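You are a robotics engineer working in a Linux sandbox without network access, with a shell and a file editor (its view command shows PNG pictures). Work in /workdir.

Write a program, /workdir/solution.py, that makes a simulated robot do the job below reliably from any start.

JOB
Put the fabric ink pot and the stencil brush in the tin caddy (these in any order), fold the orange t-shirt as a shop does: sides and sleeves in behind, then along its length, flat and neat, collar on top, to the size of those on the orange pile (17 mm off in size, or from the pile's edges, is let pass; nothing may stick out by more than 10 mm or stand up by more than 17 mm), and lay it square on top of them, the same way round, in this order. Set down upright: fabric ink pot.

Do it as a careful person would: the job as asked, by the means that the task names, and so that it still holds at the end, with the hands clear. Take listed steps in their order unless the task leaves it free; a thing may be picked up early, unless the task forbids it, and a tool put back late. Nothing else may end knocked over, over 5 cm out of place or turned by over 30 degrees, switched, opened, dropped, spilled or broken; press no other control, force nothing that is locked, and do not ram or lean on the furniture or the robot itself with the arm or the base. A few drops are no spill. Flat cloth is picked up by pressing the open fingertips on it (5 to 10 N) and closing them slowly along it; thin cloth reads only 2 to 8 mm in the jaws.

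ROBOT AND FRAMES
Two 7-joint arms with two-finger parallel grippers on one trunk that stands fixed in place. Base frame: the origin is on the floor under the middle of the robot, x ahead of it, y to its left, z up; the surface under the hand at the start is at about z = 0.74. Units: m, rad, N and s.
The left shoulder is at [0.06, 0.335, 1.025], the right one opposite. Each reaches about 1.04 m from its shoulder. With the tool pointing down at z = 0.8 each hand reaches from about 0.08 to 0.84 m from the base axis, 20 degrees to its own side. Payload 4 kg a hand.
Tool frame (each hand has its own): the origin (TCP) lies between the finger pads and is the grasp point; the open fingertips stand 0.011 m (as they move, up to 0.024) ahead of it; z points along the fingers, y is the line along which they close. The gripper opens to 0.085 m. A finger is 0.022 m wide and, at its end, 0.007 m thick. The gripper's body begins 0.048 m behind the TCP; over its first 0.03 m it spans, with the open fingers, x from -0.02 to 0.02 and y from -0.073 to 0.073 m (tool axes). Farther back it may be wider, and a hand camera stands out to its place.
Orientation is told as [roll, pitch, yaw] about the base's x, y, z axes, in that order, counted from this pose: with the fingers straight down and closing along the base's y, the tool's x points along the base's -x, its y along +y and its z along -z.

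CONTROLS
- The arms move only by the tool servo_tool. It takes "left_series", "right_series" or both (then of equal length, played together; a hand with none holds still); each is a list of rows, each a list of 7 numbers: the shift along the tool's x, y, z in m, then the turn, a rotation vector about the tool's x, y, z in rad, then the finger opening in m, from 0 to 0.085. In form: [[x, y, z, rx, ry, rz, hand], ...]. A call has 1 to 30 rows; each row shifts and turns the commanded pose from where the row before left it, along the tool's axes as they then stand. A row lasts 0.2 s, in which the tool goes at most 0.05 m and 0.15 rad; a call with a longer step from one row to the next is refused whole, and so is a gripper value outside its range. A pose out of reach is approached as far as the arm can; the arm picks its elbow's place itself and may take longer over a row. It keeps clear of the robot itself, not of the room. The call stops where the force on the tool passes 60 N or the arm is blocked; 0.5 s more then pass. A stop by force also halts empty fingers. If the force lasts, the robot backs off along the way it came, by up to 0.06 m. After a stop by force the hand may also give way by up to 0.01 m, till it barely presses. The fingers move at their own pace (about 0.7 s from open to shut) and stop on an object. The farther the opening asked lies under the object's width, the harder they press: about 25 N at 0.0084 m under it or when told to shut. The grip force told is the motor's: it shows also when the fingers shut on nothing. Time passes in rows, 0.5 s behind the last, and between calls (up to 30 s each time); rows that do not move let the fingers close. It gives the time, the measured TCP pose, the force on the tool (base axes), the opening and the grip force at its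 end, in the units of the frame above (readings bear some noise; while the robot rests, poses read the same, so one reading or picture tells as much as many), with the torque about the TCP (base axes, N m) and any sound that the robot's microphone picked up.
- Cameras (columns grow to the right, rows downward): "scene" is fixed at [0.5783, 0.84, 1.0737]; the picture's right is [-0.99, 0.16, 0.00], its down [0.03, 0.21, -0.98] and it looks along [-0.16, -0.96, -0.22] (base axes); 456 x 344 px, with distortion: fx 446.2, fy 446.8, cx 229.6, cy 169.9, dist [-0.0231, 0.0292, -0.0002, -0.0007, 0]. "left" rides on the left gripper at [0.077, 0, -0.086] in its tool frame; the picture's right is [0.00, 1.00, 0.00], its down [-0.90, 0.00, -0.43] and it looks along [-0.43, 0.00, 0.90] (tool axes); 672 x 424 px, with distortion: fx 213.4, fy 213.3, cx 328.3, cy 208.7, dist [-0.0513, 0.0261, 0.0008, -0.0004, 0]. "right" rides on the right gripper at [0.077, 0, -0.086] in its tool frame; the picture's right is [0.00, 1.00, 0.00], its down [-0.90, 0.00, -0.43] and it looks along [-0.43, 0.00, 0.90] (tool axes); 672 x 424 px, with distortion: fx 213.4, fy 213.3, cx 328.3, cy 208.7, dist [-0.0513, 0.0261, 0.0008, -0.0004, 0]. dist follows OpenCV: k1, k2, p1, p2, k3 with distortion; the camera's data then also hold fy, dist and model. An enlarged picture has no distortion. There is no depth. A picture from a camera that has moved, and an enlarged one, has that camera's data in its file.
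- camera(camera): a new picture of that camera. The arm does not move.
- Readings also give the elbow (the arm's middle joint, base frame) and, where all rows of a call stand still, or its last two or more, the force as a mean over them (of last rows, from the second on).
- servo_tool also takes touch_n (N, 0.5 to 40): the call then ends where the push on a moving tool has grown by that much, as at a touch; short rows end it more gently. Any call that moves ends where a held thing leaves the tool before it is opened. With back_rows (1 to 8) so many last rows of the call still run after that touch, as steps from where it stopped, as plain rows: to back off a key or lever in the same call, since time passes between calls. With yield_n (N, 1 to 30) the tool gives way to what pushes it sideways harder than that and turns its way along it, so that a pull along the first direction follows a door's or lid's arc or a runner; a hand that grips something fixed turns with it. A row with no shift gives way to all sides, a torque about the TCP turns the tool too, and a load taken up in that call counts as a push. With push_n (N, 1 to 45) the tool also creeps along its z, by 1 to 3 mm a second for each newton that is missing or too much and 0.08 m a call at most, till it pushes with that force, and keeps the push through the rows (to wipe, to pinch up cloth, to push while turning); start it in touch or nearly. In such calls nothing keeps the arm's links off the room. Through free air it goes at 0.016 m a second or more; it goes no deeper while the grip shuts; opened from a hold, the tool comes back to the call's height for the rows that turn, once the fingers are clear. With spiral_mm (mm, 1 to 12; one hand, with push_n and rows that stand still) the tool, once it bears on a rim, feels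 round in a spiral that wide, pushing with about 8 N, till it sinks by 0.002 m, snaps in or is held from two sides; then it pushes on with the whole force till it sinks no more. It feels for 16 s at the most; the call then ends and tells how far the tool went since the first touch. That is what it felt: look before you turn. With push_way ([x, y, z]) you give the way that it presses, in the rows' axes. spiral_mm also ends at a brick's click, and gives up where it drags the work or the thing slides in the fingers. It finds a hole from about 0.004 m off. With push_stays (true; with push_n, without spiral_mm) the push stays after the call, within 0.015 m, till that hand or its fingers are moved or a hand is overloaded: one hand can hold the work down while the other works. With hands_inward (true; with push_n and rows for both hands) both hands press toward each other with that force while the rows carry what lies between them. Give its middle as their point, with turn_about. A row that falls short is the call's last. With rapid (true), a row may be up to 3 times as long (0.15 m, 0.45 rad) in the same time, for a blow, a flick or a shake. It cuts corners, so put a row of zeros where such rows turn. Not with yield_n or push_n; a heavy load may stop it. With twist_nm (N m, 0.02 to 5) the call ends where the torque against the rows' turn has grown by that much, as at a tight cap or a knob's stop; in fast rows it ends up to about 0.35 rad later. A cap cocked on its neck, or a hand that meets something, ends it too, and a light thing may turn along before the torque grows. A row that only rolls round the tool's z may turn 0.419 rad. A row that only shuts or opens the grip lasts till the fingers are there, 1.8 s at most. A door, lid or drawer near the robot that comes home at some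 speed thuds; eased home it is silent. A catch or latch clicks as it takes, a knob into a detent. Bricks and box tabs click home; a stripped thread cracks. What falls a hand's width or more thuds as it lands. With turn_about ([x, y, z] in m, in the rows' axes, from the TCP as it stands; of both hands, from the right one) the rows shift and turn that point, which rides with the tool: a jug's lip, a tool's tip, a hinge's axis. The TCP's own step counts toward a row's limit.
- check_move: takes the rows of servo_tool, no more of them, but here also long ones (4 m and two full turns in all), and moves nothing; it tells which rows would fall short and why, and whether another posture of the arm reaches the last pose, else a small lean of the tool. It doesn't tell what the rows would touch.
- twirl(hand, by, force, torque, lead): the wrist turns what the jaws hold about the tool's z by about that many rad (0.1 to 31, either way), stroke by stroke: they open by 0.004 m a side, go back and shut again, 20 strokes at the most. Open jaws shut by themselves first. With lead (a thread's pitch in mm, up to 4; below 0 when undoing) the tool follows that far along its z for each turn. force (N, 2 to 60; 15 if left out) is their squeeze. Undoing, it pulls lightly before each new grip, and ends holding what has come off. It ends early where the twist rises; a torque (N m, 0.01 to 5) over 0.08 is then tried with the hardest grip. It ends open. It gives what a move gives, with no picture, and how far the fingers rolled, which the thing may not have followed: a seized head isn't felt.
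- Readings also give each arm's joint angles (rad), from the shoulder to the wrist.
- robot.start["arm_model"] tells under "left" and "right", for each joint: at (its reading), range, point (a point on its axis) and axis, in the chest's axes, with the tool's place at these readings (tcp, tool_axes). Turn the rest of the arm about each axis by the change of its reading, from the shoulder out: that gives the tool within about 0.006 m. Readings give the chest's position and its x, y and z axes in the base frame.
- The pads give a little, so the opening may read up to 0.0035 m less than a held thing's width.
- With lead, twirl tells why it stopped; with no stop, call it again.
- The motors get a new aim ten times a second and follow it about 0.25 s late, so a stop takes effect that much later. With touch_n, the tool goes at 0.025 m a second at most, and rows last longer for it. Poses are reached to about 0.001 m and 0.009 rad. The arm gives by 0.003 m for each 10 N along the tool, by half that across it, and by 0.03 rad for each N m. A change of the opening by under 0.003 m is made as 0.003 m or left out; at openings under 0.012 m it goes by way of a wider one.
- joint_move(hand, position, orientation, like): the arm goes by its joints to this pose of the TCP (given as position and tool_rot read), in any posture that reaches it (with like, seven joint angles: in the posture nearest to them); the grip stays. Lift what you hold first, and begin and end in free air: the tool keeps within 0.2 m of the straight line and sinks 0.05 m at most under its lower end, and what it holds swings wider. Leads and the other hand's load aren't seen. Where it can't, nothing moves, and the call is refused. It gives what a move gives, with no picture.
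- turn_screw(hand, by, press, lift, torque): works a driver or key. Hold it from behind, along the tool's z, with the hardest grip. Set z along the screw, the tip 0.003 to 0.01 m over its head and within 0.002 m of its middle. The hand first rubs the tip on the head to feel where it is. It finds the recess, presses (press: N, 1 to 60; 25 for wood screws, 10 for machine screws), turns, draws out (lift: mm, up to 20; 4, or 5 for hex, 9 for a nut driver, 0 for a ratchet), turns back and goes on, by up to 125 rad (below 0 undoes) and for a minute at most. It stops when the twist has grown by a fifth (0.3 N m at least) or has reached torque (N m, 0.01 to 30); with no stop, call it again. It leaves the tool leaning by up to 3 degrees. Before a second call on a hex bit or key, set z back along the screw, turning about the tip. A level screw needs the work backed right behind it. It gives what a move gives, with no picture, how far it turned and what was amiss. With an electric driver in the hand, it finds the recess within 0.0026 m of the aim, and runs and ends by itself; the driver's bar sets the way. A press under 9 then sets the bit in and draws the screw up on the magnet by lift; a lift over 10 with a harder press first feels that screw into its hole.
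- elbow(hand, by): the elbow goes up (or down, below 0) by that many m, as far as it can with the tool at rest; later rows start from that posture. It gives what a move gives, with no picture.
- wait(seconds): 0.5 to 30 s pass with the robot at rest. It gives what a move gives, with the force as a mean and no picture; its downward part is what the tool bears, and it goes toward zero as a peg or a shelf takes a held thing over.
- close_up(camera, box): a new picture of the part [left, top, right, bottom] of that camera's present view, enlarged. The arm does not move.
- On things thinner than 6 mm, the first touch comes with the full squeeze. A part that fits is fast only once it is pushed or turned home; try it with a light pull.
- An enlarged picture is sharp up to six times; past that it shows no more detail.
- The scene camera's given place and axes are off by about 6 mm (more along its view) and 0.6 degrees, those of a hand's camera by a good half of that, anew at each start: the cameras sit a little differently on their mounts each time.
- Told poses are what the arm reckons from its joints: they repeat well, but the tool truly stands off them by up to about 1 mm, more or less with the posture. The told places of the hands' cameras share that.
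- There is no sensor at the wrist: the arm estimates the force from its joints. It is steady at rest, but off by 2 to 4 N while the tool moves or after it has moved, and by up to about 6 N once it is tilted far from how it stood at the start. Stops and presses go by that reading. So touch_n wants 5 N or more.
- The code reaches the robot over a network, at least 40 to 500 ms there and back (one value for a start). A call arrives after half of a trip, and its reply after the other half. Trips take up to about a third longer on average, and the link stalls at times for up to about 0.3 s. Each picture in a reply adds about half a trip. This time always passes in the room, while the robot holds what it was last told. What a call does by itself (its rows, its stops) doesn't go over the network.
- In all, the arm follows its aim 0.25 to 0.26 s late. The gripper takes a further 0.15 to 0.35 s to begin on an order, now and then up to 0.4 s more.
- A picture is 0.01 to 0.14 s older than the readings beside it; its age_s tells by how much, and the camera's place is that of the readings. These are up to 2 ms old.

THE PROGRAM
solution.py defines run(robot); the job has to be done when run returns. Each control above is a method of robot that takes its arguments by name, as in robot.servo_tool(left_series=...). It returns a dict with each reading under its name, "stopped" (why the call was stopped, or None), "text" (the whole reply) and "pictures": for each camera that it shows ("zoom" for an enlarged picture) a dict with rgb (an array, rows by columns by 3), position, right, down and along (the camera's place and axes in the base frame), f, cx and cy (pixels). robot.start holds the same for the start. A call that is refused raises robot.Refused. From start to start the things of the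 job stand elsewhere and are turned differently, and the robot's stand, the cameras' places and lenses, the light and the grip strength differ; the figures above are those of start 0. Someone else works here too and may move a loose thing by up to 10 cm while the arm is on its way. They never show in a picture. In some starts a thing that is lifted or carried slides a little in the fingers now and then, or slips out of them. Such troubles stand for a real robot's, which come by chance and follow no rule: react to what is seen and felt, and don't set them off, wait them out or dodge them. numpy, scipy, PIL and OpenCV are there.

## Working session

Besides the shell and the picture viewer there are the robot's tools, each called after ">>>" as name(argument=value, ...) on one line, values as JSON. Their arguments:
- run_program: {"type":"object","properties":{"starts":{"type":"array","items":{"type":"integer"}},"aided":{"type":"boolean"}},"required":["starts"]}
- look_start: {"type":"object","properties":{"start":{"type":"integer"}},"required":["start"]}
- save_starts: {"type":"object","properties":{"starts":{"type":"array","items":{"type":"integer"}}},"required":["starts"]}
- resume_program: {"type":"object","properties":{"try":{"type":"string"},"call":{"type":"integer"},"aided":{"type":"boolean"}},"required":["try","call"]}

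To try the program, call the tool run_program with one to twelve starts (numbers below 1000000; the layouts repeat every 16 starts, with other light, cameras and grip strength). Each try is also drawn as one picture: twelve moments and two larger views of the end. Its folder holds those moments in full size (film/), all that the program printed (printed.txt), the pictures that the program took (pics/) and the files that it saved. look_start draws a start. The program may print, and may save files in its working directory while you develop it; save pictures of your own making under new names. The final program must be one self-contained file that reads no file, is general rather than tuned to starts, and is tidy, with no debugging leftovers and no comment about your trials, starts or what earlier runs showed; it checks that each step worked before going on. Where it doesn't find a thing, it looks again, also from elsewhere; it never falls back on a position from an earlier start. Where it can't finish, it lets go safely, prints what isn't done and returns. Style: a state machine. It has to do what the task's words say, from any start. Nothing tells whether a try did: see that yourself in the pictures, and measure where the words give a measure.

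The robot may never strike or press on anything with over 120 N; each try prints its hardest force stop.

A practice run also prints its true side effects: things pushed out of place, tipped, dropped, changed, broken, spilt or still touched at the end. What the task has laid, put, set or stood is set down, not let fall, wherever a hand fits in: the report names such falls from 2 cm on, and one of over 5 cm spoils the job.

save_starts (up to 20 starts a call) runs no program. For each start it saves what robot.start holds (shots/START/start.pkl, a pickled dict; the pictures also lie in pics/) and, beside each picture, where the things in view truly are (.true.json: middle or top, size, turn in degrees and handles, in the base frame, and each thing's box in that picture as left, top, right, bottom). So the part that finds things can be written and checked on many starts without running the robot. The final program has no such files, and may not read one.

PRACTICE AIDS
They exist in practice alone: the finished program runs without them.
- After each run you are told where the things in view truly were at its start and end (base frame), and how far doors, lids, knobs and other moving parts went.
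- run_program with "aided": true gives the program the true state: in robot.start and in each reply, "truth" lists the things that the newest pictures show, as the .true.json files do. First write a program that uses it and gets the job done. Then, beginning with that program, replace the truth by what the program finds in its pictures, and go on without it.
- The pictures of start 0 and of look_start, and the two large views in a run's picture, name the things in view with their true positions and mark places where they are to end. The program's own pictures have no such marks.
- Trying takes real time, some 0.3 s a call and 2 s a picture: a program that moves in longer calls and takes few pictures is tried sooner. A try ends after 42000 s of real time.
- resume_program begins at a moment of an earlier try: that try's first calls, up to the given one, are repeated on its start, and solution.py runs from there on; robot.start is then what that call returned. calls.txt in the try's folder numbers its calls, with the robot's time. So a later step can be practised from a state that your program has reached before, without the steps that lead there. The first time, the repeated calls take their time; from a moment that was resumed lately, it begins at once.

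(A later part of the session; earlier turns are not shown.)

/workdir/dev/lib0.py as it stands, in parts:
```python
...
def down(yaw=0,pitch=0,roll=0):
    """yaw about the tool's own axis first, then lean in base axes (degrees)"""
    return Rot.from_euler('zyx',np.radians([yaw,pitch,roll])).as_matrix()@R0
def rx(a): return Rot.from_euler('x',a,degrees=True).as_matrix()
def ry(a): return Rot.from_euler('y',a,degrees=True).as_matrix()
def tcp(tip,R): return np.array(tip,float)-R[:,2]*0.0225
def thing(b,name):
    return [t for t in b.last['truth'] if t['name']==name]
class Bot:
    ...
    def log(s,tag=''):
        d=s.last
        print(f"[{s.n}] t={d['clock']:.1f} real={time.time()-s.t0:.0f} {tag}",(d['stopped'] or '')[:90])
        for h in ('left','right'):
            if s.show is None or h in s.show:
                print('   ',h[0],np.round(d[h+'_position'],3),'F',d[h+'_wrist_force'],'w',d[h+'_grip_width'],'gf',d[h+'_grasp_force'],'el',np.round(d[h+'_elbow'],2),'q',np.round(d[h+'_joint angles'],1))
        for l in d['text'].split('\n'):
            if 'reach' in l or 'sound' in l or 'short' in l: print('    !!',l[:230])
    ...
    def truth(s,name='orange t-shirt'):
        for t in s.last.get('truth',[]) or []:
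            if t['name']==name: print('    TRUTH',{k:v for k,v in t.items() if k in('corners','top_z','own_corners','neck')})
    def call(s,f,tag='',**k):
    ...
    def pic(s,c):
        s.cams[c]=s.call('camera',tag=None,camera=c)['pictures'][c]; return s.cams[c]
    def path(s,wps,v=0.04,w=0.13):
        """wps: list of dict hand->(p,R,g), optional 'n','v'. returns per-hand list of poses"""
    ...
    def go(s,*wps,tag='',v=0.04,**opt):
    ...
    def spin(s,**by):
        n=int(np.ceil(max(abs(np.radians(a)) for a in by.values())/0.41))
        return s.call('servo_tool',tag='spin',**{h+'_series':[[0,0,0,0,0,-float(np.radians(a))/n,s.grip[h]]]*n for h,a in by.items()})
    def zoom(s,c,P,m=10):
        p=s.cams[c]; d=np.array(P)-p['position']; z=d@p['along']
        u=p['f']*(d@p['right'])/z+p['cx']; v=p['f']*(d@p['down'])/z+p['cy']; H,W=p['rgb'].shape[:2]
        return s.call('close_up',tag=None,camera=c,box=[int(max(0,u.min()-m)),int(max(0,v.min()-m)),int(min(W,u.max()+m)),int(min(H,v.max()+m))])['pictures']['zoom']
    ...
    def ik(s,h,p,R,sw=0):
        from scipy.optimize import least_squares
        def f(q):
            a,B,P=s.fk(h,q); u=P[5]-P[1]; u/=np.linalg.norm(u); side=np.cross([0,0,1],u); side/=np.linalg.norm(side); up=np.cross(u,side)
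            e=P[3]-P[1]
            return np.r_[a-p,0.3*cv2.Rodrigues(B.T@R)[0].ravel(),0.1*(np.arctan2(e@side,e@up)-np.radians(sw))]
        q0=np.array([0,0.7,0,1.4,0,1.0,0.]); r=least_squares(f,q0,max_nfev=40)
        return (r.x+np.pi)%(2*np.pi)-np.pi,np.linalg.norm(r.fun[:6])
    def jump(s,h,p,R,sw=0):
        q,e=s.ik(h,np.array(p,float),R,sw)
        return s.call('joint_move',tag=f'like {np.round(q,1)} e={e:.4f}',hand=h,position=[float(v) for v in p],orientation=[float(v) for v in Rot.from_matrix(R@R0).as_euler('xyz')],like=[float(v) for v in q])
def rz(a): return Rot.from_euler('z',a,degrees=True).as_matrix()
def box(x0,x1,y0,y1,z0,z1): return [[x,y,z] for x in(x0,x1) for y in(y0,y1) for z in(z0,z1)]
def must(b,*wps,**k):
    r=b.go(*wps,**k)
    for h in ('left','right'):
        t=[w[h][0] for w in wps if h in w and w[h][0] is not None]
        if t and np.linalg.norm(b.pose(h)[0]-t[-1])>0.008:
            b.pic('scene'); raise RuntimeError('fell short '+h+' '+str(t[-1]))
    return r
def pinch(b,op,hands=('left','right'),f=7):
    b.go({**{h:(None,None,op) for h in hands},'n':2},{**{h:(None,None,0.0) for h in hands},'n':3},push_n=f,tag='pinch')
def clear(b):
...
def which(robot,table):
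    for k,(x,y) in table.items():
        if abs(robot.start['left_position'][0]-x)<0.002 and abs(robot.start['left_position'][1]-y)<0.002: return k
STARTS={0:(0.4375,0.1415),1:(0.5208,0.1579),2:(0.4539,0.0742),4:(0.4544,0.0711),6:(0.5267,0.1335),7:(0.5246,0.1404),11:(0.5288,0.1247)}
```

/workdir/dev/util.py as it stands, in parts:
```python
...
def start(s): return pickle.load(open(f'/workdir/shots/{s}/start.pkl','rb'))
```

```bash
cd /workdir; cat > dev/sim.py <<'E'
# offline servo model: run a program against a fake robot (kinematics only) and report clearances
import numpy as np, cv2, pickle, sys
from scipy.spatial.transform import Rotation as Rot
R0=np.diag([-1.0,1.0,-1.0])
class Fake:
    class Refused(Exception): pass
    def __init__(s,n=1,verbose=True):
        s.start=pickle.load(open(f'/workdir/shots/{n}/start.pkl','rb')); s.M=s.start['arm_model']; s.C=np.array(s.start['chest position'])
        s.q={h:np.array(s.M[h]['at'],float) for h in s.M}; s.g={h:0.085 for h in s.M}; s.t=0; s.verbose=verbose; s.tag=''
    def fk(s,h,q):
        m=s.M[h]; R=np.eye(3); t=np.zeros(3); pts=[]; ax=[]
        for i in range(7):
            p=np.array(m['point'][i]); pts.append(R@p+t+s.C); ax.append(R@np.array(m['axis'][i]))
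            Q=cv2.Rodrigues(np.array(m['axis'][i])*(q[i]-m['at'][i]))[0]
            t=R@(p-Q@p)+t; R=R@Q
        return R@np.array(m['tcp'])+t+s.C, R@np.array(m['tool_axes']).T, np.array(pts), np.array(ax)
    def track(s,h,p,R):
        q=s.q[h].copy(); lo,hi=np.array(s.M[h]['range']).T
        for _ in range(40):
            a,B,P,A=s.fk(h,q); e=np.r_[p-a,0.3*cv2.Rodrigues(R@B.T)[0].ravel()]
            if np.linalg.norm(e)<1e-4: break
            J=np.vstack([np.cross(A,a-P).T,0.3*A.T])
            q=np.clip(q+J.T@np.linalg.solve(J@J.T+1e-4*np.eye(6),e),lo,hi)
        d=np.abs(q-s.q[h]).max(); s.q[h]=q; return np.linalg.norm(e),d
    def body(s,h):
        a,R,P,_=s.fk(h,s.q[h]); L=np.linspace(0,1,12)[:,None]
        arm=np.vstack([P[1]+L*(P[3]-P[1]),P[3]+L*(P[5]-P[3]),P[5]+L*(a-0.19*R[:,2]-P[5])])
        w=0.04+0.033*s.g[h]/0.085
        B=[(-.055,.04,-.02,.02,-.125,-.083),(0,.095,-.03,.03,-.115,-.083),(0,.085,-.045,.045,-.16,-.145),(-.02,.02,-w,w,-.08,-.02),(-.011,.011,-s.g[h]/2-.007,s.g[h]/2+.007,-.02,.0225),(-.04,.04,-.04,.04,-.19,-.06)]
        G=np.array([[x,y,z] for b in B for x in np.linspace(b[0],b[1],4) for y in np.linspace(b[2],b[3],3) for z in np.linspace(b[4],b[5],3)])
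        return arm,G@R.T+a,P
    def stats(s,st):
        from scipy.spatial.distance import cdist
        (a,g,P),(b,k,Q)=s.body('left'),s.body('right')
        v={'arm':cdist(a,b).min(),'armgrip':min(cdist(a,k).min(),cdist(b,g).min()),'grip':cdist(g,k).min(),'wall':min(b[:,1].min()-0.055,k[:,1].min()),
           'column':min(np.linalg.norm(x[6:,:2],axis=1).min() for x in(a,b))}
        for h in s.q:
            lo,hi=np.array(s.M[h]['range']).T; m=np.minimum(s.q[h]-lo,hi-s.q[h]); v[h[0]+'lim']=m.min(); v[h[0]+'q6']=abs(s.q[h][5])
        for n,x in v.items(): st[n]=min(st.get(n,9),x)
    def reply(s,st=None):
        d={'stopped':None,'text':'','clock':s.t,'pictures':{}}
        for h in s.q:
            a,R,P,_=s.fk(h,s.q[h])
            d.update({h+'_position':a.tolist(),h+'_tool_rot':Rot.from_matrix(R@R0).as_euler('xyz').tolist(),h+'_wrist_force':[0,0,0],h+'_grip_width':max(s.g[h],0.004),h+'_grasp_force':20,h+'_elbow':P[3].tolist(),h+'_joint angles':s.q[h].tolist()})
        if st and s.verbose:
            bad={'arm':0.16,'armgrip':0.085,'grip':0.02,'wall':-0.495,'column':0.15,'llim':0.15,'rlim':0.15,'lq6':0.15,'rq6':0.15}
            print(f'{s.tag:12s} t={s.t:.0f}',' '.join((f'{k}={v:.3f}' + ('!!' if (v<bad[k] if k in bad else v>{'err':0.001,'step':0.25}[k]) else '')) for k,v in st.items()),'| l',np.round(s.q['left'],1),'r',np.round(s.q['right'],1))
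        return d
    def servo_tool(s,left_series=None,right_series=None,**k):
        S={h:r for h,r in (('left',left_series),('right',right_series)) if r}; cur={h:s.fk(h,s.q[h])[:2] for h in S}; st={}; err=step=0
        for i in range(len(next(iter(S.values())))):
            for h in S:
                r=S[h][i]; p,R=cur[h]; assert np.linalg.norm(r[:3])<=0.0501*(3 if k.get('rapid') else 1)
                cur[h]=(p+R@r[:3],R@Rot.from_rotvec(r[3:6]).as_matrix()); s.g[h]=r[6]
                e,d=s.track(h,*cur[h]); err=max(err,e); step=max(step,d)
            s.stats(st); s.t+=0.2
        s.t+=0.7; st['err']=err; st['step']=step
        return s.reply(st)
    def joint_move(s,hand,position,orientation,like):
        q0=s.q[hand].copy(); s.q[hand]=np.array(like); e,_=s.track(hand,np.array(position),Rot.from_euler('xyz',orientation).as_matrix()@R0); q1=s.q[hand].copy(); st={}
        for a in np.linspace(0,1,12): s.q[hand]=q0+a*(q1-q0); s.stats(st)
        s.t+=1+np.abs(q1-q0).max()/0.33; st['err']=e
        return s.reply(st)
    def camera(s,camera): return {**s.reply(),'pictures':{camera:s.start['pictures'][camera]}}
    def close_up(s,camera,box): return {**s.reply(),'pictures':{'zoom':s.start['pictures'][camera]}}
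    def wait(s,seconds): s.t+=seconds; return s.reply()
def fakebot(G,n=1):
    f=Fake(n)
    class B(G['Bot']):
        def log(s,tag=''): pass
        def truth(s,*a): pass
        def call(s,fn,tag='',**k): f.tag=tag or ''; return super().call(fn,tag,**k)
    return B(f)
E
cat > dev/e6.py <<'E'
def ori(turn=0,tilt=0,lean=0,yaw=180): return rz(turn)@rx(tilt)@ry(-lean)@down(yaw)
def at(p,R,g=None): return (tcp(p,R),R,g)
def sh(b): return thing(b,'orange t-shirt')[0]
def look(b,B=(0.38,0.8,-0.25,0.3,0.74,0.8),cams=('left','right')):
    for c in cams: b.pic(c)
    b.pic('scene'); b.zoom('scene',box(*B)); b.truth()
def lz(lean): return 0.011*np.sin(np.radians(abs(lean)))
def pair(far,near,L,fl,nl):
    def both(x,y,z,turn=0,tilt=0,g=None,fl=fl,nl=nl,L=L,**k):
        c=np.array([x,y,z]); u=rz(turn)[:,0]
        return {far:at(c+u*L+[0,0,lz(fl)],ori(turn,tilt,fl),g),near:at(c-u*L+[0,0,lz(nl)],ori(turn,tilt,nl),g),**k}
    return both
def grip(g,n=1): return {'left':(None,None,g),'right':(None,None,g),'n':n}
def s1(b,yc,op=0.04):
    yf=0.087; P=pair('left','right',0.19,25,10)
    w=P(0.63,yf,0.85,g=op)
    b.jump('left',*w['left'][:2],35); b.jump('right',*w['right'][:2],-15)
    must(b,P(0.63,yf,0.85,g=op),P(0.63,yf,0.747,g=op,v=0.03),tag='approach')
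    pinch(b,op)
    must(b,P(0.62,0.03,0.88,12),P(0.60,0.0,1.0,45,-12,fl=20),P(0.60,yc/2,1.10,75,-30,fl=15,nl=5),P(0.68,yc,1.115,90,-40,fl=10,nl=0),P(0.79,yc,1.10,90,-40,fl=10,nl=0),v=0.03,tag='lift')
    k=dict(fl=10,nl=0)
    must(b,P(0.77,yc,1.085,90,-40,**k),P(0.48,yc,0.795,90,-18,**k),P(0.44,yc,0.757,90,-10,**k),v=0.028,tag='lay')
    b.go(grip(0.022),P(0.43,yc,0.81,90,-10,v=0.02,**k),P(0.56,yc,0.96,90,0,0.085,fl=0,nl=0),tag='release')
    look(b,(0.38,0.8,yc-0.25,yc+0.25,0.74,0.8))
def s2(b,yc,xf,op=0.04):
    P=pair('left','right',0.19,0,0)
    must(b,P(xf,yc,0.83,90,g=op),P(xf,yc,0.747,90,g=op,v=0.03),tag='approach')
    pinch(b,op)
    must(b,P(xf-0.05,yc,0.85,90),P(xf-0.13,yc,0.905,90),P(xf-0.19,yc,0.912,90),v=0.025,tag='lift')
    b.pic('scene'); b.truth()
    must(b,P(xf-0.17,yc,0.895,90),P(xf-0.04,yc,0.785,90,10),P(xf-0.005,yc,0.757,90,12),v=0.022,tag='lay')
    b.go(grip(0.022),P(xf+0.005,yc,0.81,90,12,v=0.02),P(0.52,yc,0.96,90,0,0.085),tag='release')
    look(b,(0.38,0.7,yc-0.25,yc+0.25,0.74,0.8))
def nearfar(b,P,x,y,op):
    w=P(x,y,0.85,g=op)
    b.jump('left',tcp([0.45,0.33,0.95],ori()),ori(),15)
    b.jump('right',*w['right'][:2],-25); b.jump('left',*w['left'][:2],25)
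    must(b,P(x,y,0.85,g=op),P(x,y,0.752,g=op,v=0.03),tag='approach')
    pinch(b,op); b.pic('left'); b.pic('right')
PILE=(0.38,0.7,-0.5,-0.22,0.74,0.85)
def away(b): b.go({'left':at([0.5,0.0,0.95],ori(-90,0,15),0.085),'right':at([0.53,-0.30,0.99],ori(-90,0,10),0.085)},tag='away')
def mid(b,xc,ym,op=0.055):
    P=pair('right','left',0.073,8,30); nearfar(b,P,xc,ym,op)
    must(b,P(xc,ym,0.88,-10),P(xc,ym,1.0,-50,10),P(xc+0.05,-0.15,1.04,-90,15,fl=15,nl=38),v=0.03,tag='lift')
    look(b,(0.45,0.7,-0.28,-0.02,0.76,1.06),())
    k=dict(fl=20,nl=42)
    must(b,P(0.68,-0.36,1.02,-90,25,**k),P(0.66,-0.36,1.0,-90,25,**k),P(0.46,-0.36,0.83,-90,20,**k),P(0.43,-0.36,0.802,-90,15,**k),v=0.028,tag='lay')
    b.go(grip(0.03),P(0.415,-0.36,0.86,-90,15,v=0.02,**k),tag='release'); away(b); look(b,PILE,('right',))
def shoulder(b,xc,ys,op=0.05):
    P=pair('right','left',0.07,8,30); nearfar(b,P,xc,ys,op)
    must(b,P(xc,ys-0.08,0.92,-10),P(xc+0.02,ys-0.2,1.08,-50,20),P(xc+0.04,-0.15,1.21,-90,40,fl=15,nl=35),v=0.035,tag='lift')
    look(b,(0.45,0.7,-0.28,-0.02,0.74,1.22),())
    k=dict(fl=20,nl=40)
    must(b,P(0.66,-0.36,1.225,-90,45,**k),P(0.65,-0.36,1.205,-90,45,**k),P(0.425,-0.36,0.995,-90,25,**k),tag='lay1',v=0.03)
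    b.pic('scene'); b.truth()
    must(b,P(0.61,-0.36,0.83,-90,15,**k),P(0.635,-0.36,0.805,-90,12,**k),v=0.028,tag='lay2')
    b.go(grip(0.04),P(0.635,-0.36,0.86,-90,15,v=0.02,**k),tag='release'); away(b); look(b,PILE,('right',))
def roll(b,xc,ym,op=0.055,H=0.07):
    P=pair('right','left',0.073,8,30); nearfar(b,P,xc,ym,op)
    must(b,P(xc,ym-0.03,0.74+H),P(xc,ym-0.22,0.74+H,0,10),v=0.03,tag='roll1')
    look(b,(0.38,0.7,-0.25,0.25,0.74,0.85),())
    must(b,P(xc,-0.2,0.74+H,0,15),P(xc,-0.235,0.765,0,15),v=0.03,tag='roll2')
    b.go(grip(0.03),P(xc,-0.245,0.83,0,15,v=0.02),tag='release')
    b.go({'left':at([0.45,0.1,0.95],ori(-30,0,10),0.085),'right':at([0.53,-0.2,0.97],ori(-30,0,0),0.085)},tag='away')
    look(b,(0.38,0.7,-0.26,0.05,0.74,0.8))
def seq(b,var,fake=False):
    yc=0.135 if var=='J' else -0.03
    s1(b,yc)
    if fake: xm=0.525; yh=yc-0.215; yn=yc+0.22
    else: t=sh(b); c=np.array(t['own_corners']); xm=0.5*(c[:2,0].max()-0.1665+t['neck'][0]); yh=c[:2,1].mean(); yn=t['neck'][1]
    s2(b,yh+0.215,xm+0.09)
    if not fake: t=sh(b); c=np.array(t['own_corners']); xm=0.5*(c[:2,0].mean()+t['neck'][0]); yh=c[:2,1].mean(); yn=t['neck'][1]
    if var=='M': mid(b,xm,yh+0.217)
    if var=='S': shoulder(b,xm,yn-0.018)
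    if var=='J': roll(b,xm,yh+0.217)
def run(robot):
    b=Bot(robot); s=which(robot,STARTS)
    clear(b)
    seq(b,{0:'M',1:'S',2:'J'}[s])
E
cat > tmp/t6.py <<'E'
import sys; sys.path.insert(0,'/workdir/dev')
from sim import *
G={}; exec(open('/workdir/dev/lib0.py').read()+open('/workdir/dev/e6.py').read(),G)
G['must']=lambda b,*w,**k: b.go(*w,**k); G['look']=lambda *a:None
for var in 'MSJ':
    b=fakebot(G); b.r.verbose=False
    b.jump('right',[0.5,-0.2,0.98],G['down'](180),5); b.jump('left',[0.42,0.42,1.0],G['down'](180),0); b.r.verbose=True
    print(var); G['seq'](b,var,True)
E
python3 tmp/t6.py | grep -v '^pinch' | sed 's/armgrip/ag/; s/column/col/; s/0\.\([0-9]\)/.\1/g'
```

```text
M
like [ .2  1.1 -.7  .8  .9  1.  -.7] e=.0000 t=20 arm=.339 ag=.260 grip=.241 wall=-.390 col=.331 llim=.742 lq6=1.035 rlim=.862 rq6=1.180 err=.000 | l [ .2  1.1 -.7  .8  .9  1.  -.7] r [ .4  .4  .2  1.6 -.1  1.2 -.2]
like [ .7  .7 -.4  1.5  .5  .9 -1.2] e=.0000 t=25 arm=.179 ag=.153 grip=.133 wall=-.390 col=.297 llim=.747 lq6=1.035 rlim=.862 rq6=.949 err=.000 | l [ .2  1.1 -.7  .8  .9  1.  -.7] r [ .7  .7 -.4  1.5  .5  .9 -1.2]
approach     t=26 arm=.179 ag=.160 grip=.186 wall=-.389 col=.290 llim=.747 lq6=.856 rlim=.985 rq6=.722 err=.000 step=.059 | l [ .2  1.2 -.6  .9  .9  .9 -.8] r [ .7  .9 -.3  1.5  .6  .7 -1.3]
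lift         t=34 arm=.199 ag=.169 grip=.177 wall=-.426 col=.297 llim=.559 lq6=.902 rlim=.788 rq6=.731 err=.000 step=.167 | l [ .2  .7 -.4  .9  .8  1.1 -2.3] r [-.1  .6 -.7  1.1  .7  .9  1. ]
lay          t=38 arm=.322 ag=.259 grip=.205 wall=-.427 col=.336 llim=.003!! lq6=.615 rlim=.340 rq6=.301 err=.000 step=.134 | l [ .4  .7 -.3  2.   .9  .6 -3. ] r [ 0.   .6 -.4  2.2  1.   .3  .3]
release      t=41 arm=.322 ag=.259 grip=.205 wall=-.455 col=.345 llim=.080!! lq6=.624 rlim=.340 rq6=.349 err=.000 step=.166 | l [-0.   .7 -.6  1.3  .4  1.3 -2.2] r [-.2  .7 -.8  1.3  .5  1.3  1. ]
approach     t=43 arm=.380 ag=.295 grip=.230 wall=-.449 col=.397 llim=.760 lq6=.969 rlim=.754 rq6=.981 err=.000 step=.064 | l [ 0.   1.  -.5  1.3  .5  1.  -2.2] r [-.1  1.  -.7  1.4  .7  1.   .9]
lift         t=48 arm=.380 ag=.295 grip=.230 wall=-.458 col=.377 llim=.720 lq6=.986 rlim=.665 rq6=.998 err=.000 step=.060 | l [-.1  .4 -.7  1.8  .3  1.  -2.3] r [-.4  .5 -.9  1.9  .4  1.   .9]
lay          t=51 arm=.380 ag=.295 grip=.230 wall=-.459 col=.379 llim=.716 lq6=.998 rlim=.680 rq6=1.005 err=.000 step=.092 | l [ 0.   1.1 -.6  1.   .4  1.3 -2.1] r [-.1  1.1 -.7  1.1  .6  1.3  1.1]
release      t=54 arm=.380 ag=.295 grip=.230 wall=-.454 col=.388 llim=.586 lq6=1.278 rlim=.589 rq6=1.283 err=.000 step=.149 | l [-0.   .6 -.7  1.4  .4  1.3 -2.2] r [-.3  .6 -.8  1.5  .4  1.3  1. ]
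like [-.5  .3 -.7  1.8  .2  1.1 -.2] e=.0000 t=61 arm=.380 ag=.295 grip=.230 wall=-.454 col=.388 llim=.759 lq6=1.106 rlim=.759 rq6=1.283 err=.000 | l [-.5  .3 -.7  1.8  .2  1.1 -.2] r [-.3  .6 -.8  1.5  .4  1.3  1. ]
like [ .3  .9 -.6  1.2  .6  1.1 -.9] e=.0000 t=67 arm=.372 ag=.302 grip=.236 wall=-.454 col=.367 llim=.759 lq6=1.106 rlim=.759 rq6=1.072 err=.000 | l [-.5  .3 -.7  1.8  .2  1.1 -.2] r [ .3  .9 -.6  1.2  .6  1.1 -.9]
like [ .5  .7 -.7  1.9  1.3  .9 -2. ] e=.0000 t=73 arm=.180 ag=.076!! grip=.016!! wall=-.390 col=.286 llim=.662 lq6=.922 rlim=.970 rq6=1.072 err=.000 | l [ .5  .7 -.7  1.9  1.3  .9 -2. ] r [ .3  .9 -.6  1.2  .6  1.1 -.9]
approach     t=75 arm=.224 ag=.109 grip=.042 wall=-.390 col=.286 llim=.604 lq6=.836 rlim=.970 rq6=.872 err=.000 step=.076 | l [ .6  .9 -.6  1.9  1.5  .8 -2.3] r [ .3  1.  -.5  1.3  .6  .9 -1. ]
lift         t=81 arm=.214 ag=.097 grip=.033 wall=-.390 col=.287 llim=.569 lq6=.692 rlim=.750 rq6=.920 err=.000 step=.242 | l [-.2  1.  -1.5  1.4  .9  .9  .5] r [ .3  .4 -.2  1.4  .4  1.3 -2.2]
lay          t=86 arm=.216 ag=.091 grip=.048 wall=-.486 col=.341 llim=.668 lq6=.305 rlim=.176 rq6=.222 err=.000 step=.222 | l [ .4  1.1 -.9  1.6  1.9  .3 -.8] r [ .3  .5  .3  2.4  1.1  .2 -2.7]
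release      t=88 arm=.216 ag=.091 grip=.051 wall=-.486 col=.344 llim=.873 lq6=.299 rlim=.176 rq6=.222 err=.000 step=.125 | l [ .4  .9 -.9  1.7  1.6  .3 -.6] r [ .1  .3  .1  2.3  .8  .4 -2.4]
away         t=90 arm=.229 ag=.107 grip=.060 wall=-.473 col=.351 llim=.807 lq6=.351 rlim=.308 rq6=.565 err=.000 step=.353!! | l [-.1  .9 -1.3  1.4  .7  1.2  .4] r [ .1  .4 -.2  1.4  .2  1.3 -1.9]
S
like [ .2  1.1 -.7  .8  .9  1.  -.7] e=.0000 t=20 arm=.339 ag=.260 grip=.241 wall=-.390 col=.331 llim=.742 lq6=1.035 rlim=.862 rq6=1.180 err=.000 | l [ .2  1.1 -.7  .8  .9  1.  -.7] r [ .4  .4  .2  1.6 -.1  1.2 -.2]
like [ .7  .7 -.4  1.5  .5  .9 -1.2] e=.0000 t=25 arm=.179 ag=.153 grip=.133 wall=-.390 col=.297 llim=.747 lq6=1.035 rlim=.862 rq6=.949 err=.000 | l [ .2  1.1 -.7  .8  .9  1.  -.7] r [ .7  .7 -.4  1.5  .5  .9 -1.2]
approach     t=26 arm=.179 ag=.160 grip=.186 wall=-.389 col=.290 llim=.747 lq6=.856 rlim=.985 rq6=.722 err=.000 step=.059 | l [ .2  1.2 -.6  .9  .9  .9 -.8] r [ .7  .9 -.3  1.5  .6  .7 -1.3]
lift         t=34 arm=.199 ag=.169 grip=.177 wall=-.426 col=.297 llim=.559 lq6=.902 rlim=.788 rq6=.731 err=.000 step=.167 | l [ .2  .7 -.4  .9  .8  1.1 -2.3] r [-.1  .6 -.7  1.1  .7  .9  1. ]
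lay          t=38 arm=.322 ag=.259 grip=.205 wall=-.427 col=.336 llim=.003!! lq6=.615 rlim=.340 rq6=.301 err=.000 step=.134 | l [ .4  .7 -.3  2.   .9  .6 -3. ] r [ 0.   .6 -.4  2.2  1.   .3  .3]
release      t=41 arm=.322 ag=.259 grip=.205 wall=-.455 col=.345 llim=.080!! lq6=.624 rlim=.340 rq6=.349 err=.000 step=.166 | l [-0.   .7 -.6  1.3  .4  1.3 -2.2] r [-.2  .7 -.8  1.3  .5  1.3  1. ]
approach     t=43 arm=.380 ag=.295 grip=.230 wall=-.449 col=.397 llim=.760 lq6=.969 rlim=.754 rq6=.981 err=.000 step=.064 | l [ 0.   1.  -.5  1.3  .5  1.  -2.2] r [-.1  1.  -.7  1.4  .7  1.   .9]
lift         t=48 arm=.380 ag=.295 grip=.230 wall=-.458 col=.377 llim=.720 lq6=.986 rlim=.665 rq6=.998 err=.000 step=.060 | l [-.1  .4 -.7  1.8  .3  1.  -2.3] r [-.4  .5 -.9  1.9  .4  1.   .9]
lay          t=51 arm=.380 ag=.295 grip=.230 wall=-.459 col=.379 llim=.716 lq6=.998 rlim=.680 rq6=1.005 err=.000 step=.092 | l [ 0.   1.1 -.6  1.   .4  1.3 -2.1] r [-.1  1.1 -.7  1.1  .6  1.3  1.1]
release      t=54 arm=.380 ag=.295 grip=.230 wall=-.454 col=.388 llim=.586 lq6=1.278 rlim=.589 rq6=1.283 err=.000 step=.149 | l [-0.   .6 -.7  1.4  .4  1.3 -2.2] r [-.3  .6 -.8  1.5  .4  1.3  1. ]
like [-.5  .3 -.7  1.8  .2  1.1 -.2] e=.0000 t=61 arm=.380 ag=.295 grip=.230 wall=-.454 col=.388 llim=.759 lq6=1.106 rlim=.759 rq6=1.283 err=.000 | l [-.5  .3 -.7  1.8  .2  1.1 -.2] r [-.3  .6 -.8  1.5  .4  1.3  1. ]
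like [ .7  1.2 -.4  .4  .5  1.5 -.9] e=.0000 t=67 arm=.187 ag=.115 grip=.072 wall=-.454 col=.295 llim=.759 lq6=1.106 rlim=.395 rq6=1.283 err=.000 | l [-.5  .3 -.7  1.8  .2  1.1 -.2] r [ .7  1.2 -.4  .4  .5  1.5 -.9]
like [-.1  .5 -.9  2.3 -1.6 -.7  1.1] e=.0000 t=74 arm=.107!! ag=.010!! grip=.005!! wall=-.389 col=.295 llim=.209 lq6=.050!! rlim=.395 rq6=1.467 err=.000 | l [-.1  .5 -.9  2.3 -1.6 -.7  1.1] r [ .7  1.2 -.4  .4  .5  1.5 -.9]
approach     t=75 arm=.203 ag=.104 grip=.036 wall=-.389 col=.295 llim=.133!! lq6=.711 rlim=.395 rq6=1.250 err=.000 step=.141 | l [ 0.   .8 -.8  2.4 -1.1 -.9  .6] r [ .7  1.3 -.4  .6  .5  1.3 -1. ]
lift         t=82 arm=.202 ag=.084!! grip=.028 wall=-.390 col=.305 llim=.000!! lq6=.668 rlim=.618 rq6=1.101 err=.117!! step=.264!! | l [-.1  1.  -2.1  1.4 -1.5 -1.4  3.1] r [ .4  .1 -.2  1.4  .7  1.2 -2.4]
lay1         t=86 arm=.203 ag=.079!! grip=.035 wall=-.483 col=.326 llim=.000!! lq6=.988 rlim=.333 rq6=.702 err=.235!! step=.156 | l [ .3  1.1 -1.5  1.5 -1.5 -1.   2.8] r [ .1 -.1  0.   2.2  .6  .7 -2.1]
lay2         t=89 arm=.203 ag=.078!! grip=.041 wall=-.483 col=.341 llim=.000!! lq6=.841 rlim=.356 rq6=.574 err=.172!! step=.090 | l [ .3  1.6 -1.8  .9 -1.5 -1.   3.1] r [ 0.   .7 -0.   1.6  .6  .7 -2.1]
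release      t=91 arm=.203 ag=.084!! grip=.041 wall=-.483 col=.388 llim=.000!! lq6=.983 rlim=.918 rq6=.691 err=.160!! step=.022 | l [ .3  1.5 -1.8  .9 -1.5 -1.   3.1] r [-0.   .6 -0.   1.6  .6  .7 -2.1]
away         t=94 arm=.218 ag=.097 grip=.049 wall=-.471 col=.369 llim=.000!! lq6=1.093 rlim=.704 rq6=.797 err=.047!! step=.136 | l [ .1  1.5 -2.3  1.4 -1.5 -2.   3.1] r [ 0.   .4 -.2  1.4  .3  1.3 -1.9]
J
like [ .2  1.1 -.7  .8  .9  1.  -.7] e=.0000 t=20 arm=.339 ag=.260 grip=.241 wall=-.390 col=.331 llim=.742 lq6=1.035 rlim=.862 rq6=1.180 err=.000 | l [ .2  1.1 -.7  .8  .9  1.  -.7] r [ .4  .4  .2  1.6 -.1  1.2 -.2]
like [ .7  .7 -.4  1.5  .5  .9 -1.2] e=.0000 t=25 arm=.179 ag=.153 grip=.133 wall=-.390 col=.297 llim=.747 lq6=1.035 rlim=.862 rq6=.949 err=.000 | l [ .2  1.1 -.7  .8  .9  1.  -.7] r [ .7  .7 -.4  1.5  .5  .9 -1.2]
approach     t=26 arm=.179 ag=.160 grip=.186 wall=-.389 col=.290 llim=.747 lq6=.856 rlim=.985 rq6=.722 err=.000 step=.059 | l [ .2  1.2 -.6  .9  .9  .9 -.8] r [ .7  .9 -.3  1.5  .6  .7 -1.3]
lift         t=34 arm=.199 ag=.169 grip=.177 wall=-.390 col=.297 llim=.637 lq6=.794 rlim=.788 rq6=.731 err=.000 step=.167 | l [-.1  .6 -.4  1.1  .7  .9 -2.1] r [ .2  .8 -.7  .8  .9  1.1  .8]
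lay          t=38 arm=.322 ag=.259 grip=.205 wall=-.390 col=.352 llim=.218 lq6=.299 rlim=.619 rq6=.656 err=.000 step=.143 | l [ .1  .6 -.2  2.2  1.   .3 -2.7] r [ .3  .8 -.6  1.9  1.   .7  0. ]
release      t=41 arm=.322 ag=.259 grip=.205 wall=-.390 col=.361 llim=.295 lq6=.346 rlim=.559 rq6=.660 err=.000 step=.212 | l [-.4  .6 -.6  1.4  .3  1.3 -1.9] r [ .1  .8 -.9  1.1  .6  1.5  .7]
approach     t=43 arm=.380 ag=.295 grip=.230 wall=-.390 col=.391 llim=.819 lq6=.895 rlim=.614 rq6=1.143 err=.000 step=.066 | l [-.3  .9 -.5  1.4  .5  .9 -1.9] r [ .1  1.1 -.7  1.1  .7  1.1  .7]
lift         t=48 arm=.380 ag=.295 grip=.230 wall=-.390 col=.381 llim=.613 lq6=.913 rlim=.803 rq6=1.158 err=.000 step=.060 | l [-.5  .3 -.7  1.9  .3  1.  -1.9] r [ .1  .6 -.9  1.6  .5  1.2  .4]
lay          t=51 arm=.380 ag=.295 grip=.230 wall=-.390 col=.382 llim=.628 lq6=.940 rlim=.567 rq6=1.150 err=.000 step=.100 | l [-.2  1.1 -.5  1.1  .4  1.3 -1.8] r [ .2  1.3 -.8  .8  .6  1.5  .9]
release      t=54 arm=.380 ag=.295 grip=.230 wall=-.390 col=.386 llim=.647 lq6=1.225 rlim=.436 rq6=1.415 err=.000 step=.182 | l [-.4  .5 -.6  1.5  .3  1.2 -1.9] r [ .1  .7 -.9  1.2  .6  1.4  .6]
like [-.5  .3 -.7  1.8  .2  1.1 -.2] e=.0000 t=60 arm=.380 ag=.295 grip=.214 wall=-.390 col=.386 llim=.759 lq6=1.106 rlim=.627 rq6=1.415 err=.000 | l [-.5  .3 -.7  1.8  .2  1.1 -.2] r [ .1  .7 -.9  1.2  .6  1.4  .6]
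like [ .6  1.1 -.4  .7  .5  1.4 -.9] e=.0000 t=65 arm=.218 ag=.150 grip=.099 wall=-.390 col=.312 llim=.759 lq6=1.106 rlim=.617 rq6=1.358 err=.000 | l [-.5  .3 -.7  1.8  .2  1.1 -.2] r [ .6  1.1 -.4  .7  .5  1.4 -.9]
like [ 0.   .5 -.9  2.3 -1.6 -.8  1.1] e=.0000 t=72 arm=.115!! ag=.004!! grip=.004!! wall=-.389 col=.312 llim=.265 lq6=.079!! rlim=.617 rq6=1.358 err=.000 | l [ 0.   .5 -.9  2.3 -1.6 -.8  1.1] r [ .6  1.1 -.4  .7  .5  1.4 -.9]
approach     t=74 arm=.216 ag=.109 grip=.042 wall=-.389 col=.312 llim=.192 lq6=.756 rlim=.617 rq6=1.158 err=.000 step=.130 | l [ .2  .8 -.7  2.3 -1.2 -.9  .6] r [ .6  1.2 -.4  .8  .5  1.2 -1. ]
roll1        t=78 arm=.221 ag=.109 grip=.042 wall=-.390 col=.286 llim=.219 lq6=.822 rlim=.772 rq6=.746 err=.000 step=.139 | l [ .7  .9 -.8  1.6 -1.9 -1.2  1.2] r [ 0.   .8 -.6  1.5  .5  .7 -.8]
roll2        t=80 arm=.155!! ag=.109 grip=.042 wall=-.514!! col=.230 llim=.546 lq6=1.309 rlim=.863 rq6=.589 err=.000 step=.177 | l [ 1.   1.3 -.7  .8 -1.9 -1.5  1.6] r [-.4  .9 -.7  1.7  .5  .6 -.4]
release      t=82 arm=.138!! ag=.109 grip=.042 wall=-.522!! col=.222 llim=.450 lq6=1.493 rlim=.863 rq6=.589 err=.000 step=.039 | l [ 1.1  1.2 -.7  .7 -1.9 -1.6  1.7] r [-.5  .8 -.8  1.6  .4  .7 -.4]
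away         t=84 arm=.168 ag=.108 grip=.032 wall=-.507!! col=.252 llim=.529 lq6=1.151 rlim=.755 rq6=.776 err=.000 step=.263!! | l [-.3  .7 -1.4  1.8 -2.3 -1.2  2.4] r [-.1  .5 -.6  1.4  .3  1.3 -1. ]
```

```bash
cd /workdir; python3 - <<'E'
s=open('dev/lib0.py').read()
s=s.replace("r=least_squares(f,q0,max_nfev=40)","r=least_squares(f,q0,max_nfev=60,bounds=([-3,-2.1,-3,0.05,-3,0.02,-6],[3,2.1,3,2.5,3,2.0,6]))")
open('dev/lib0.py','w').write(s)
s=open('dev/sim.py').read()
s=s.replace("""            print(f'{s.tag:12s} t={s.t:.0f}',' '.join((f'{k}={v:.3f}' + ('!!' if (v<bad[k] if k in bad else v>{'err':0.001,'step':0.25}[k]) else '')) for k,v in st.items()),'| l',np.round(s.q['left'],1),'r',np.round(s.q['right'],1))""",
"""            w=[f'{k}={v:.3f}' for k,v in st.items() if (v<bad[k] if k in bad else v>{'err':0.001,'step':0.3}[k])]
            if w or s.verbose==2: print(f'  {s.tag[:14]:14s} t={s.t:.0f}',' '.join(w),'| l',np.round(s.q['left'],1),'r',np.round(s.q['right'],1))""")
open('dev/sim.py','w').write(s)
s=open('dev/e6.py').read()
s=s.replace("def pair(far,near,L,fl,nl):","def pair(far,near,L,fl,nl,fy=180):").replace("ori(turn,tilt,fl),g)","ori(turn,tilt,fl,fy),g)")
s=s.replace("pair('left','right',0.19,25,10)","pair('left','right',0.19,25,10,0)").replace("pair('left','right',0.19,0,0)","pair('left','right',0.19,0,0,0)")
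s=s.replace("""    b.jump('left',*w['left'][:2],35); b.jump('right',*w['right'][:2],-15)
""","""    b.jump('left',*w['left'][:2],30); b.jump('right',*w['right'][:2],-5)
""")
s=s.replace("""    w=P(x,y,0.85,g=op)
    b.jump('left',tcp([0.45,0.33,0.95],ori()),ori(),15)
    b.jump('right',*w['right'][:2],-25); b.jump('left',*w['left'][:2],25)
""","""    w=P(x,y,0.85,g=op); b.spin(left=90,right=-90)
    must(b,{'left':(w['left'][0]+[0,0.14,0.03],w['left'][1],op),'right':(w['right'][0]+[0,-0.14,0.03],w['right'][1],op)},tag='pre')
""")
open('dev/e6.py','w').write(s)
E
python3 tmp/t6.py
```

```text
M
  spin           t=58 step=0.355 | l [ 0.2  0.5 -0.2  1.4  0.1  1.2 -0.4] r [ 0.1  0.4 -0.2  1.5  0.1  1.2 -0.3]
  pre            t=60 step=0.442 | l [ 0.9  0.3  0.2  2.2  0.9  0.4 -1.5] r [ 0.2  0.6 -0.1  1.5  0.2  0.9 -0.4]
  lay            t=73 lq6=0.005 rq6=0.100 | l [ 0.7  0.9 -0.4  1.7  0.3 -0.1  0.6] r [ 0.5  0.5  0.7  2.4  0.4  0.1 -2. ]
  release        t=75 lq6=0.017 rq6=0.100 | l [ 0.7  0.8 -0.4  1.7  0.3  0.   0.5] r [ 0.6  0.3  0.7  2.3  0.5  0.3 -2. ]
  away           t=77 lq6=0.143 | l [ 0.1  0.6 -0.7  1.4  0.2  1.1  0.8] r [ 0.5  0.4  0.4  1.4 -0.   1.3 -1.6]
S
  spin           t=58 step=0.355 | l [ 0.2  0.5 -0.2  1.4  0.1  1.2 -0.4] r [ 0.1  0.4 -0.2  1.5  0.1  1.2 -0.3]
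  pre            t=60 llim=0.094 lq6=0.035 | l [ 0.2  0.2  0.1  2.4  0.4  0.  -0.5] r [ 0.6  0.8 -0.1  1.1  0.2  1.1 -0.7]
  approach       t=63 llim=0.086 lq6=0.003 step=0.453 | l [ 1.   0.7  0.6  2.4  0.2 -0.4 -0.9] r [ 0.8  1.2 -0.1  0.6  0.2  1.2 -0.9]
  pinch          t=64 llim=0.098 | l [ 1.   0.7  0.6  2.4  0.2 -0.4 -0.9] r [ 0.8  1.2 -0.1  0.6  0.2  1.2 -0.9]
  lift           t=69 llim=0.121 lq6=0.016 | l [ 0.7  0.2  0.2  1.4 -0.4  0.7  1.4] r [ 0.8  0.1  0.2  1.4  0.6  1.2 -2.3]
  lay1           t=74 armgrip=0.083 | l [ 1.1  0.5  0.1  1.6 -0.5  0.3  1.1] r [ 0.5 -0.1  0.4  2.2  0.7  0.7 -2.2]
  lay2           t=77 armgrip=0.083 | l [ 0.6  1.1 -0.2  0.9 -0.6  0.6  1.4] r [ 0.2  0.8  0.3  1.6  0.3  0.6 -1.8]
  release        t=78 armgrip=0.083 | l [ 0.6  1.  -0.1  0.9 -0.5  0.6  1.4] r [ 0.2  0.6  0.3  1.6  0.3  0.7 -1.8]
J
  spin           t=58 step=0.357 | l [-0.1  0.4 -0.2  1.5  0.1  1.2 -0.1] r [ 0.4  0.6 -0.2  1.2  0.1  1.3 -0.6]
  pre            t=60 llim=0.093 lq6=0.056 step=0.526 | l [ 0.6  0.2  0.4  2.4  0.7  0.1 -0.9] r [ 0.5  0.8 -0.2  1.1  0.2  1.1 -0.7]
  approach       t=62 llim=0.103 lq6=0.006 step=0.307 | l [ 1.2  0.8  0.8  2.4  0.5 -0.3 -1.3] r [ 0.7  1.2 -0.2  0.8  0.3  1.1 -0.9]
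  roll1          t=67 column=0.131 lq6=0.003 | l [ 1.4  0.8  0.4  1.6  0.4  0.7 -1.3] r [ 0.2  0.8 -0.3  1.5  0.2  0.7 -0.5]
  roll2          t=69 arm=0.150 column=0.131 | l [ 1.3  1.2  0.3  0.8  0.3  1.2 -1.2] r [-0.3  0.8 -0.5  1.7  0.1  0.5 -0.2]
  release        t=70 arm=0.134 column=0.139 | l [ 1.3  1.2  0.3  0.7  0.3  1.3 -1.2] r [-0.3  0.7 -0.5  1.6  0.1  0.7 -0.1]
  away           t=73 arm=0.157 column=0.144 | l [ 0.5  0.3  0.   1.8 -0.   0.9 -0. ] r [ 0.1  0.5 -0.3  1.4  0.1  1.3 -0.9]
```

```bash
cd /workdir; python3 - <<'E'
s=open('dev/e6.py').read()
s=s.replace("""    w=P(x,y,0.85,g=op); b.spin(left=90,right=-90)
    must(b,{'left':(w['left'][0]+[0,0.14,0.03],w['left'][1],op),'right':(w['right'][0]+[0,-0.14,0.03],w['right'][1],op)},tag='pre')
""","""    w=P(x,y,0.85,g=op); b.spin(left=90,right=-90)
    b.jump('left',w['left'][0]+[0,0.14,0.03],w['left'][1],SW); b.jump('right',w['right'][0]+[0,-0.14,0.03],w['right'][1],-15)
""").replace("0.073,8,30","0.073,5,22").replace("0.07,8,30","0.07,5,22")
s='SW=25\n'+s
open('dev/e6.py','w').write(s)
E
python3 tmp/t6.py
```

```text
M
  spin           t=58 step=0.355 | l [ 0.2  0.5 -0.2  1.4  0.1  1.2 -0.4] r [ 0.1  0.4 -0.2  1.5  0.1  1.2 -0.3]
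  lay            t=78 rq6=0.131 | l [ 0.4  1.2 -1.   1.6  1.9  0.5 -0.7] r [ 0.5  0.5  0.6  2.4  0.8  0.1 -2.4]
  release        t=80 rq6=0.131 | l [ 0.4  1.  -1.1  1.7  1.7  0.5 -0.6] r [ 0.4  0.3  0.4  2.3  0.7  0.4 -2.2]
S
  spin           t=58 step=0.355 | l [ 0.2  0.5 -0.2  1.4  0.1  1.2 -0.4] r [ 0.1  0.4 -0.2  1.5  0.1  1.2 -0.3]
  approach       t=67 step=0.308 | l [ 0.   0.7 -0.7  2.3  1.8  0.6 -2.2] r [ 0.7  1.3 -0.3  0.5  0.3  1.3 -0.9]
  lift           t=74 armgrip=0.084 grip=0.015 | l [-0.3  0.7 -1.6  1.4  1.1  1.   0.4] r [ 0.6  0.1 -0.   1.4  0.6  1.2 -2.3]
  lay1           t=78 armgrip=0.083 | l [ 0.4  0.8 -1.2  1.5  1.4  0.7 -0.3] r [ 0.2 -0.1  0.2  2.2  0.6  0.7 -2.1]
  lay2           t=81 armgrip=0.083 | l [ 0.3  1.4 -1.3  0.9  1.2  0.8  0.6] r [ 0.1  0.7  0.1  1.6  0.5  0.7 -2. ]
  release        t=83 armgrip=0.083 | l [ 0.3  1.4 -1.3  0.9  1.2  0.8  0.5] r [ 0.1  0.6  0.1  1.6  0.5  0.7 -2. ]
J
  spin           t=58 step=0.357 | l [-0.1  0.4 -0.2  1.5  0.1  1.2 -0.1] r [ 0.4  0.6 -0.2  1.2  0.1  1.3 -0.6]
  release        t=75 arm=0.148 | l [ 1.1  1.3 -0.7  0.5  1.1  1.7 -1.3] r [-0.3  0.8 -0.6  1.6  0.2  0.8 -0.2]
  away           t=78 step=0.334 | l [-0.3  0.6 -1.3  1.8  0.8  1.1 -0.7] r [ 0.   0.5 -0.4  1.4  0.2  1.3 -0.9]
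```

```bash
cd /workdir; sed -i 's/P(xc+0.02,ys-0.2,1.08,-50,20)/P(xc+0.02,ys-0.2,1.08,-50,20,nl=30)/' dev/e6.py; python3 - <<'E'
s=open('dev/lib0.py').read()
# quieter logs: one line a call; full log goes to a file
s=s.replace('''        print(f"[{s.n}] t={d['clock']:.1f} real={time.time()-s.t0:.0f} {tag}",(d['stopped'] or '')[:90])''','''        print=lambda *a: open('log.txt','a').write(' '.join(map(str,a))+'\\n')
        print(f"[{s.n}] t={d['clock']:.1f} real={time.time()-s.t0:.0f} {tag}",(d['stopped'] or '')[:90])''')
s=s.replace('''print('    TRUTH',{k:v for k,v in t.items() if k in('corners','top_z','own_corners','neck')})''','''open('log.txt','a').write('    TRUTH '+str({k:v for k,v in t.items() if k in('corners','top_z','own_corners','neck')})+'\\n')''')
open('dev/lib0.py','w').write(s)
E
cat >> dev/e6.py <<'E'
_run=run
def run(robot):
    try: _run(robot)
    except RuntimeError as e: print(e)
E
cat dev/lib0.py dev/e6.py > solution.py
```

```text
(no output)
```

>>> run_program(starts=[0,1,2], aided=true)

```text
start 0: the program ran to its end; ended at 143 s after 45 calls; force stops 0; side effects: none; picture: runs/008_start0/film.png
truly, at the start (base frame, m): fabric ink pot middle [0.51, -0.214, 0.766], turned -98.0 degrees; tin caddy top [0.735, -0.365, 0.743], turned -90.0 degrees; stencil brush middle [0.545, 0.254, 0.787], turned -113.0 degrees; orange t-shirt middle [0.646, -0.005, 0.742], its own corners (two of the hem, then the upper outer ends) [[0.415, 0.161, 0.742], [0.415, -0.172, 0.742], [0.761, -0.258, 0.743], [0.761, 0.247, 0.743]], the middle of its top edge [0.849, -0.005, 0.742], 100% lying open; folded orange t-shirt middle [0.536, -0.36, 0.771], turned -89.0 degrees; folded orange t-shirt middle [0.535, -0.368,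 0.75], turned -91.0 degrees; tin caddy middle [0.735, -0.365, 0.755], turned -90.0 degrees
truly, at the end (base frame, m): fabric ink pot middle [0.745, -0.324, 0.77], turned 172.0 degrees; tin caddy top [0.735, -0.364, 0.743], turned -90.0 degrees; stencil brush middle [0.746, -0.401, 0.791], turned -163.0 degrees; orange t-shirt middle [0.518, -0.357, 0.794], its own corners (two of the hem, then the upper outer ends) [[0.606, -0.266, 0.758], [0.589, -0.428, 0.799], [0.575, -0.347, 0.794], [0.596, -0.316, 0.786]], the middle of its top edge [0.622, -0.377, 0.783], 31% lying open; folded orange t-shirt middle [0.536, -0.36, 0.771], turned -89.0 degrees; folded orange t-shirt middle [0.535, -0.368, 0.75], turned -91.0 degrees; tin caddy middle [0.735, -0.364, 0.755], turned -90.0 degrees

start 1: the program ran to its end; ended at 150 s after 47 calls; force stops 0; side effects: none; picture: runs/008_start1/film.png
truly, at the start (base frame, m): fabric ink pot middle [0.573, -0.209, 0.766], turned -89.0 degrees; tin caddy top [0.735, -0.365, 0.743], turned -90.0 degrees; stencil brush middle [0.595, 0.273, 0.787], turned -57.0 degrees; orange t-shirt middle [0.646, -0.005, 0.742], its own corners (two of the hem, then the upper outer ends) [[0.415, 0.161, 0.742], [0.415, -0.172, 0.742], [0.761, -0.258, 0.743], [0.761, 0.247, 0.743]], the middle of its top edge [0.849, -0.005, 0.742], 100% lying open; folded orange t-shirt middle [0.536, -0.36, 0.771], turned -89.0 degrees; folded orange t-shirt middle [0.535, -0.368, 0.75], turned -91.0 degrees; checked napkin middle [0.607, 0.469, 0.76], its own corners [[0.706, 0.527, 0.741], [0.653, 0.406, 0.741], [0.652, 0.416, 0.756], [0.493, 0.545, 0.741]], 28% lying open; tin caddy middle [0.735, -0.365, 0.755],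 turned -90.0 degrees
truly, at the end (base frame, m): fabric ink pot middle [0.745, -0.325, 0.77], turned -180.0 degrees; tin caddy top [0.735, -0.364, 0.743], turned -90.0 degrees; stencil brush middle [0.744, -0.399, 0.791], turned -107.0 degrees; orange t-shirt middle [0.547, -0.356, 0.79], its own corners (two of the hem, then the upper outer ends) [[0.622, -0.292, 0.783], [0.622, -0.463, 0.753], [0.523, -0.45, 0.787], [0.516, -0.266, 0.779]], the middle of its top edge [0.654, -0.372, 0.782], 33% lying open; folded orange t-shirt middle [0.536, -0.36, 0.771], turned -89.0 degrees; folded orange t-shirt middle [0.535, -0.368, 0.75], turned -91.0 degrees; tin caddy middle [0.735, -0.364, 0.755], turned -90.0 degrees

start 2: the program ran to its end; ended at 138 s after 46 calls; force stops 0; side effects: none; picture: runs/008_start2/film.png
truly, at the start (base frame, m): fabric ink pot middle [0.564, -0.206, 0.766], turned -87.0 degrees; tin caddy top [0.735, -0.365, 0.743], turned -90.0 degrees; stencil brush middle [0.5, 0.181, 0.787], turned -96.0 degrees; orange t-shirt middle [0.646, -0.005, 0.742], its own corners (two of the hem, then the upper outer ends) [[0.415, 0.162, 0.742], [0.415, -0.171, 0.742], [0.761, -0.257, 0.743], [0.761, 0.247, 0.743]], the middle of its top edge [0.849, -0.005, 0.742], 100% lying open; folded orange t-shirt middle [0.536, -0.36, 0.771], turned -89.0 degrees; folded orange t-shirt middle [0.535, -0.368, 0.75], turned -91.0 degrees; tin caddy middle [0.735, -0.365, 0.755], turned -90.0 degrees
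truly, at the end (base frame, m): fabric ink pot middle [0.745, -0.325, 0.77], turned -177.0 degrees; stencil brush middle [0.75, -0.399, 0.791], turned -146.0 degrees; orange t-shirt middle [0.519, -0.174, 0.755], its own corners (two of the hem, then the upper outer ends) [[0.48, -0.247, 0.741], [0.55, -0.233, 0.741], [0.456, -0.134, 0.751], [0.547, -0.133, 0.741]], the middle of its top edge [0.519, -0.046, 0.742], 27% lying open; folded orange t-shirt middle [0.536, -0.361, 0.771], turned -89.0 degrees; folded orange t-shirt middle [0.535, -0.369, 0.75], turned -91.0 degrees; tin caddy middle [0.735, -0.364, 0.755], turned -90.0 degrees
```

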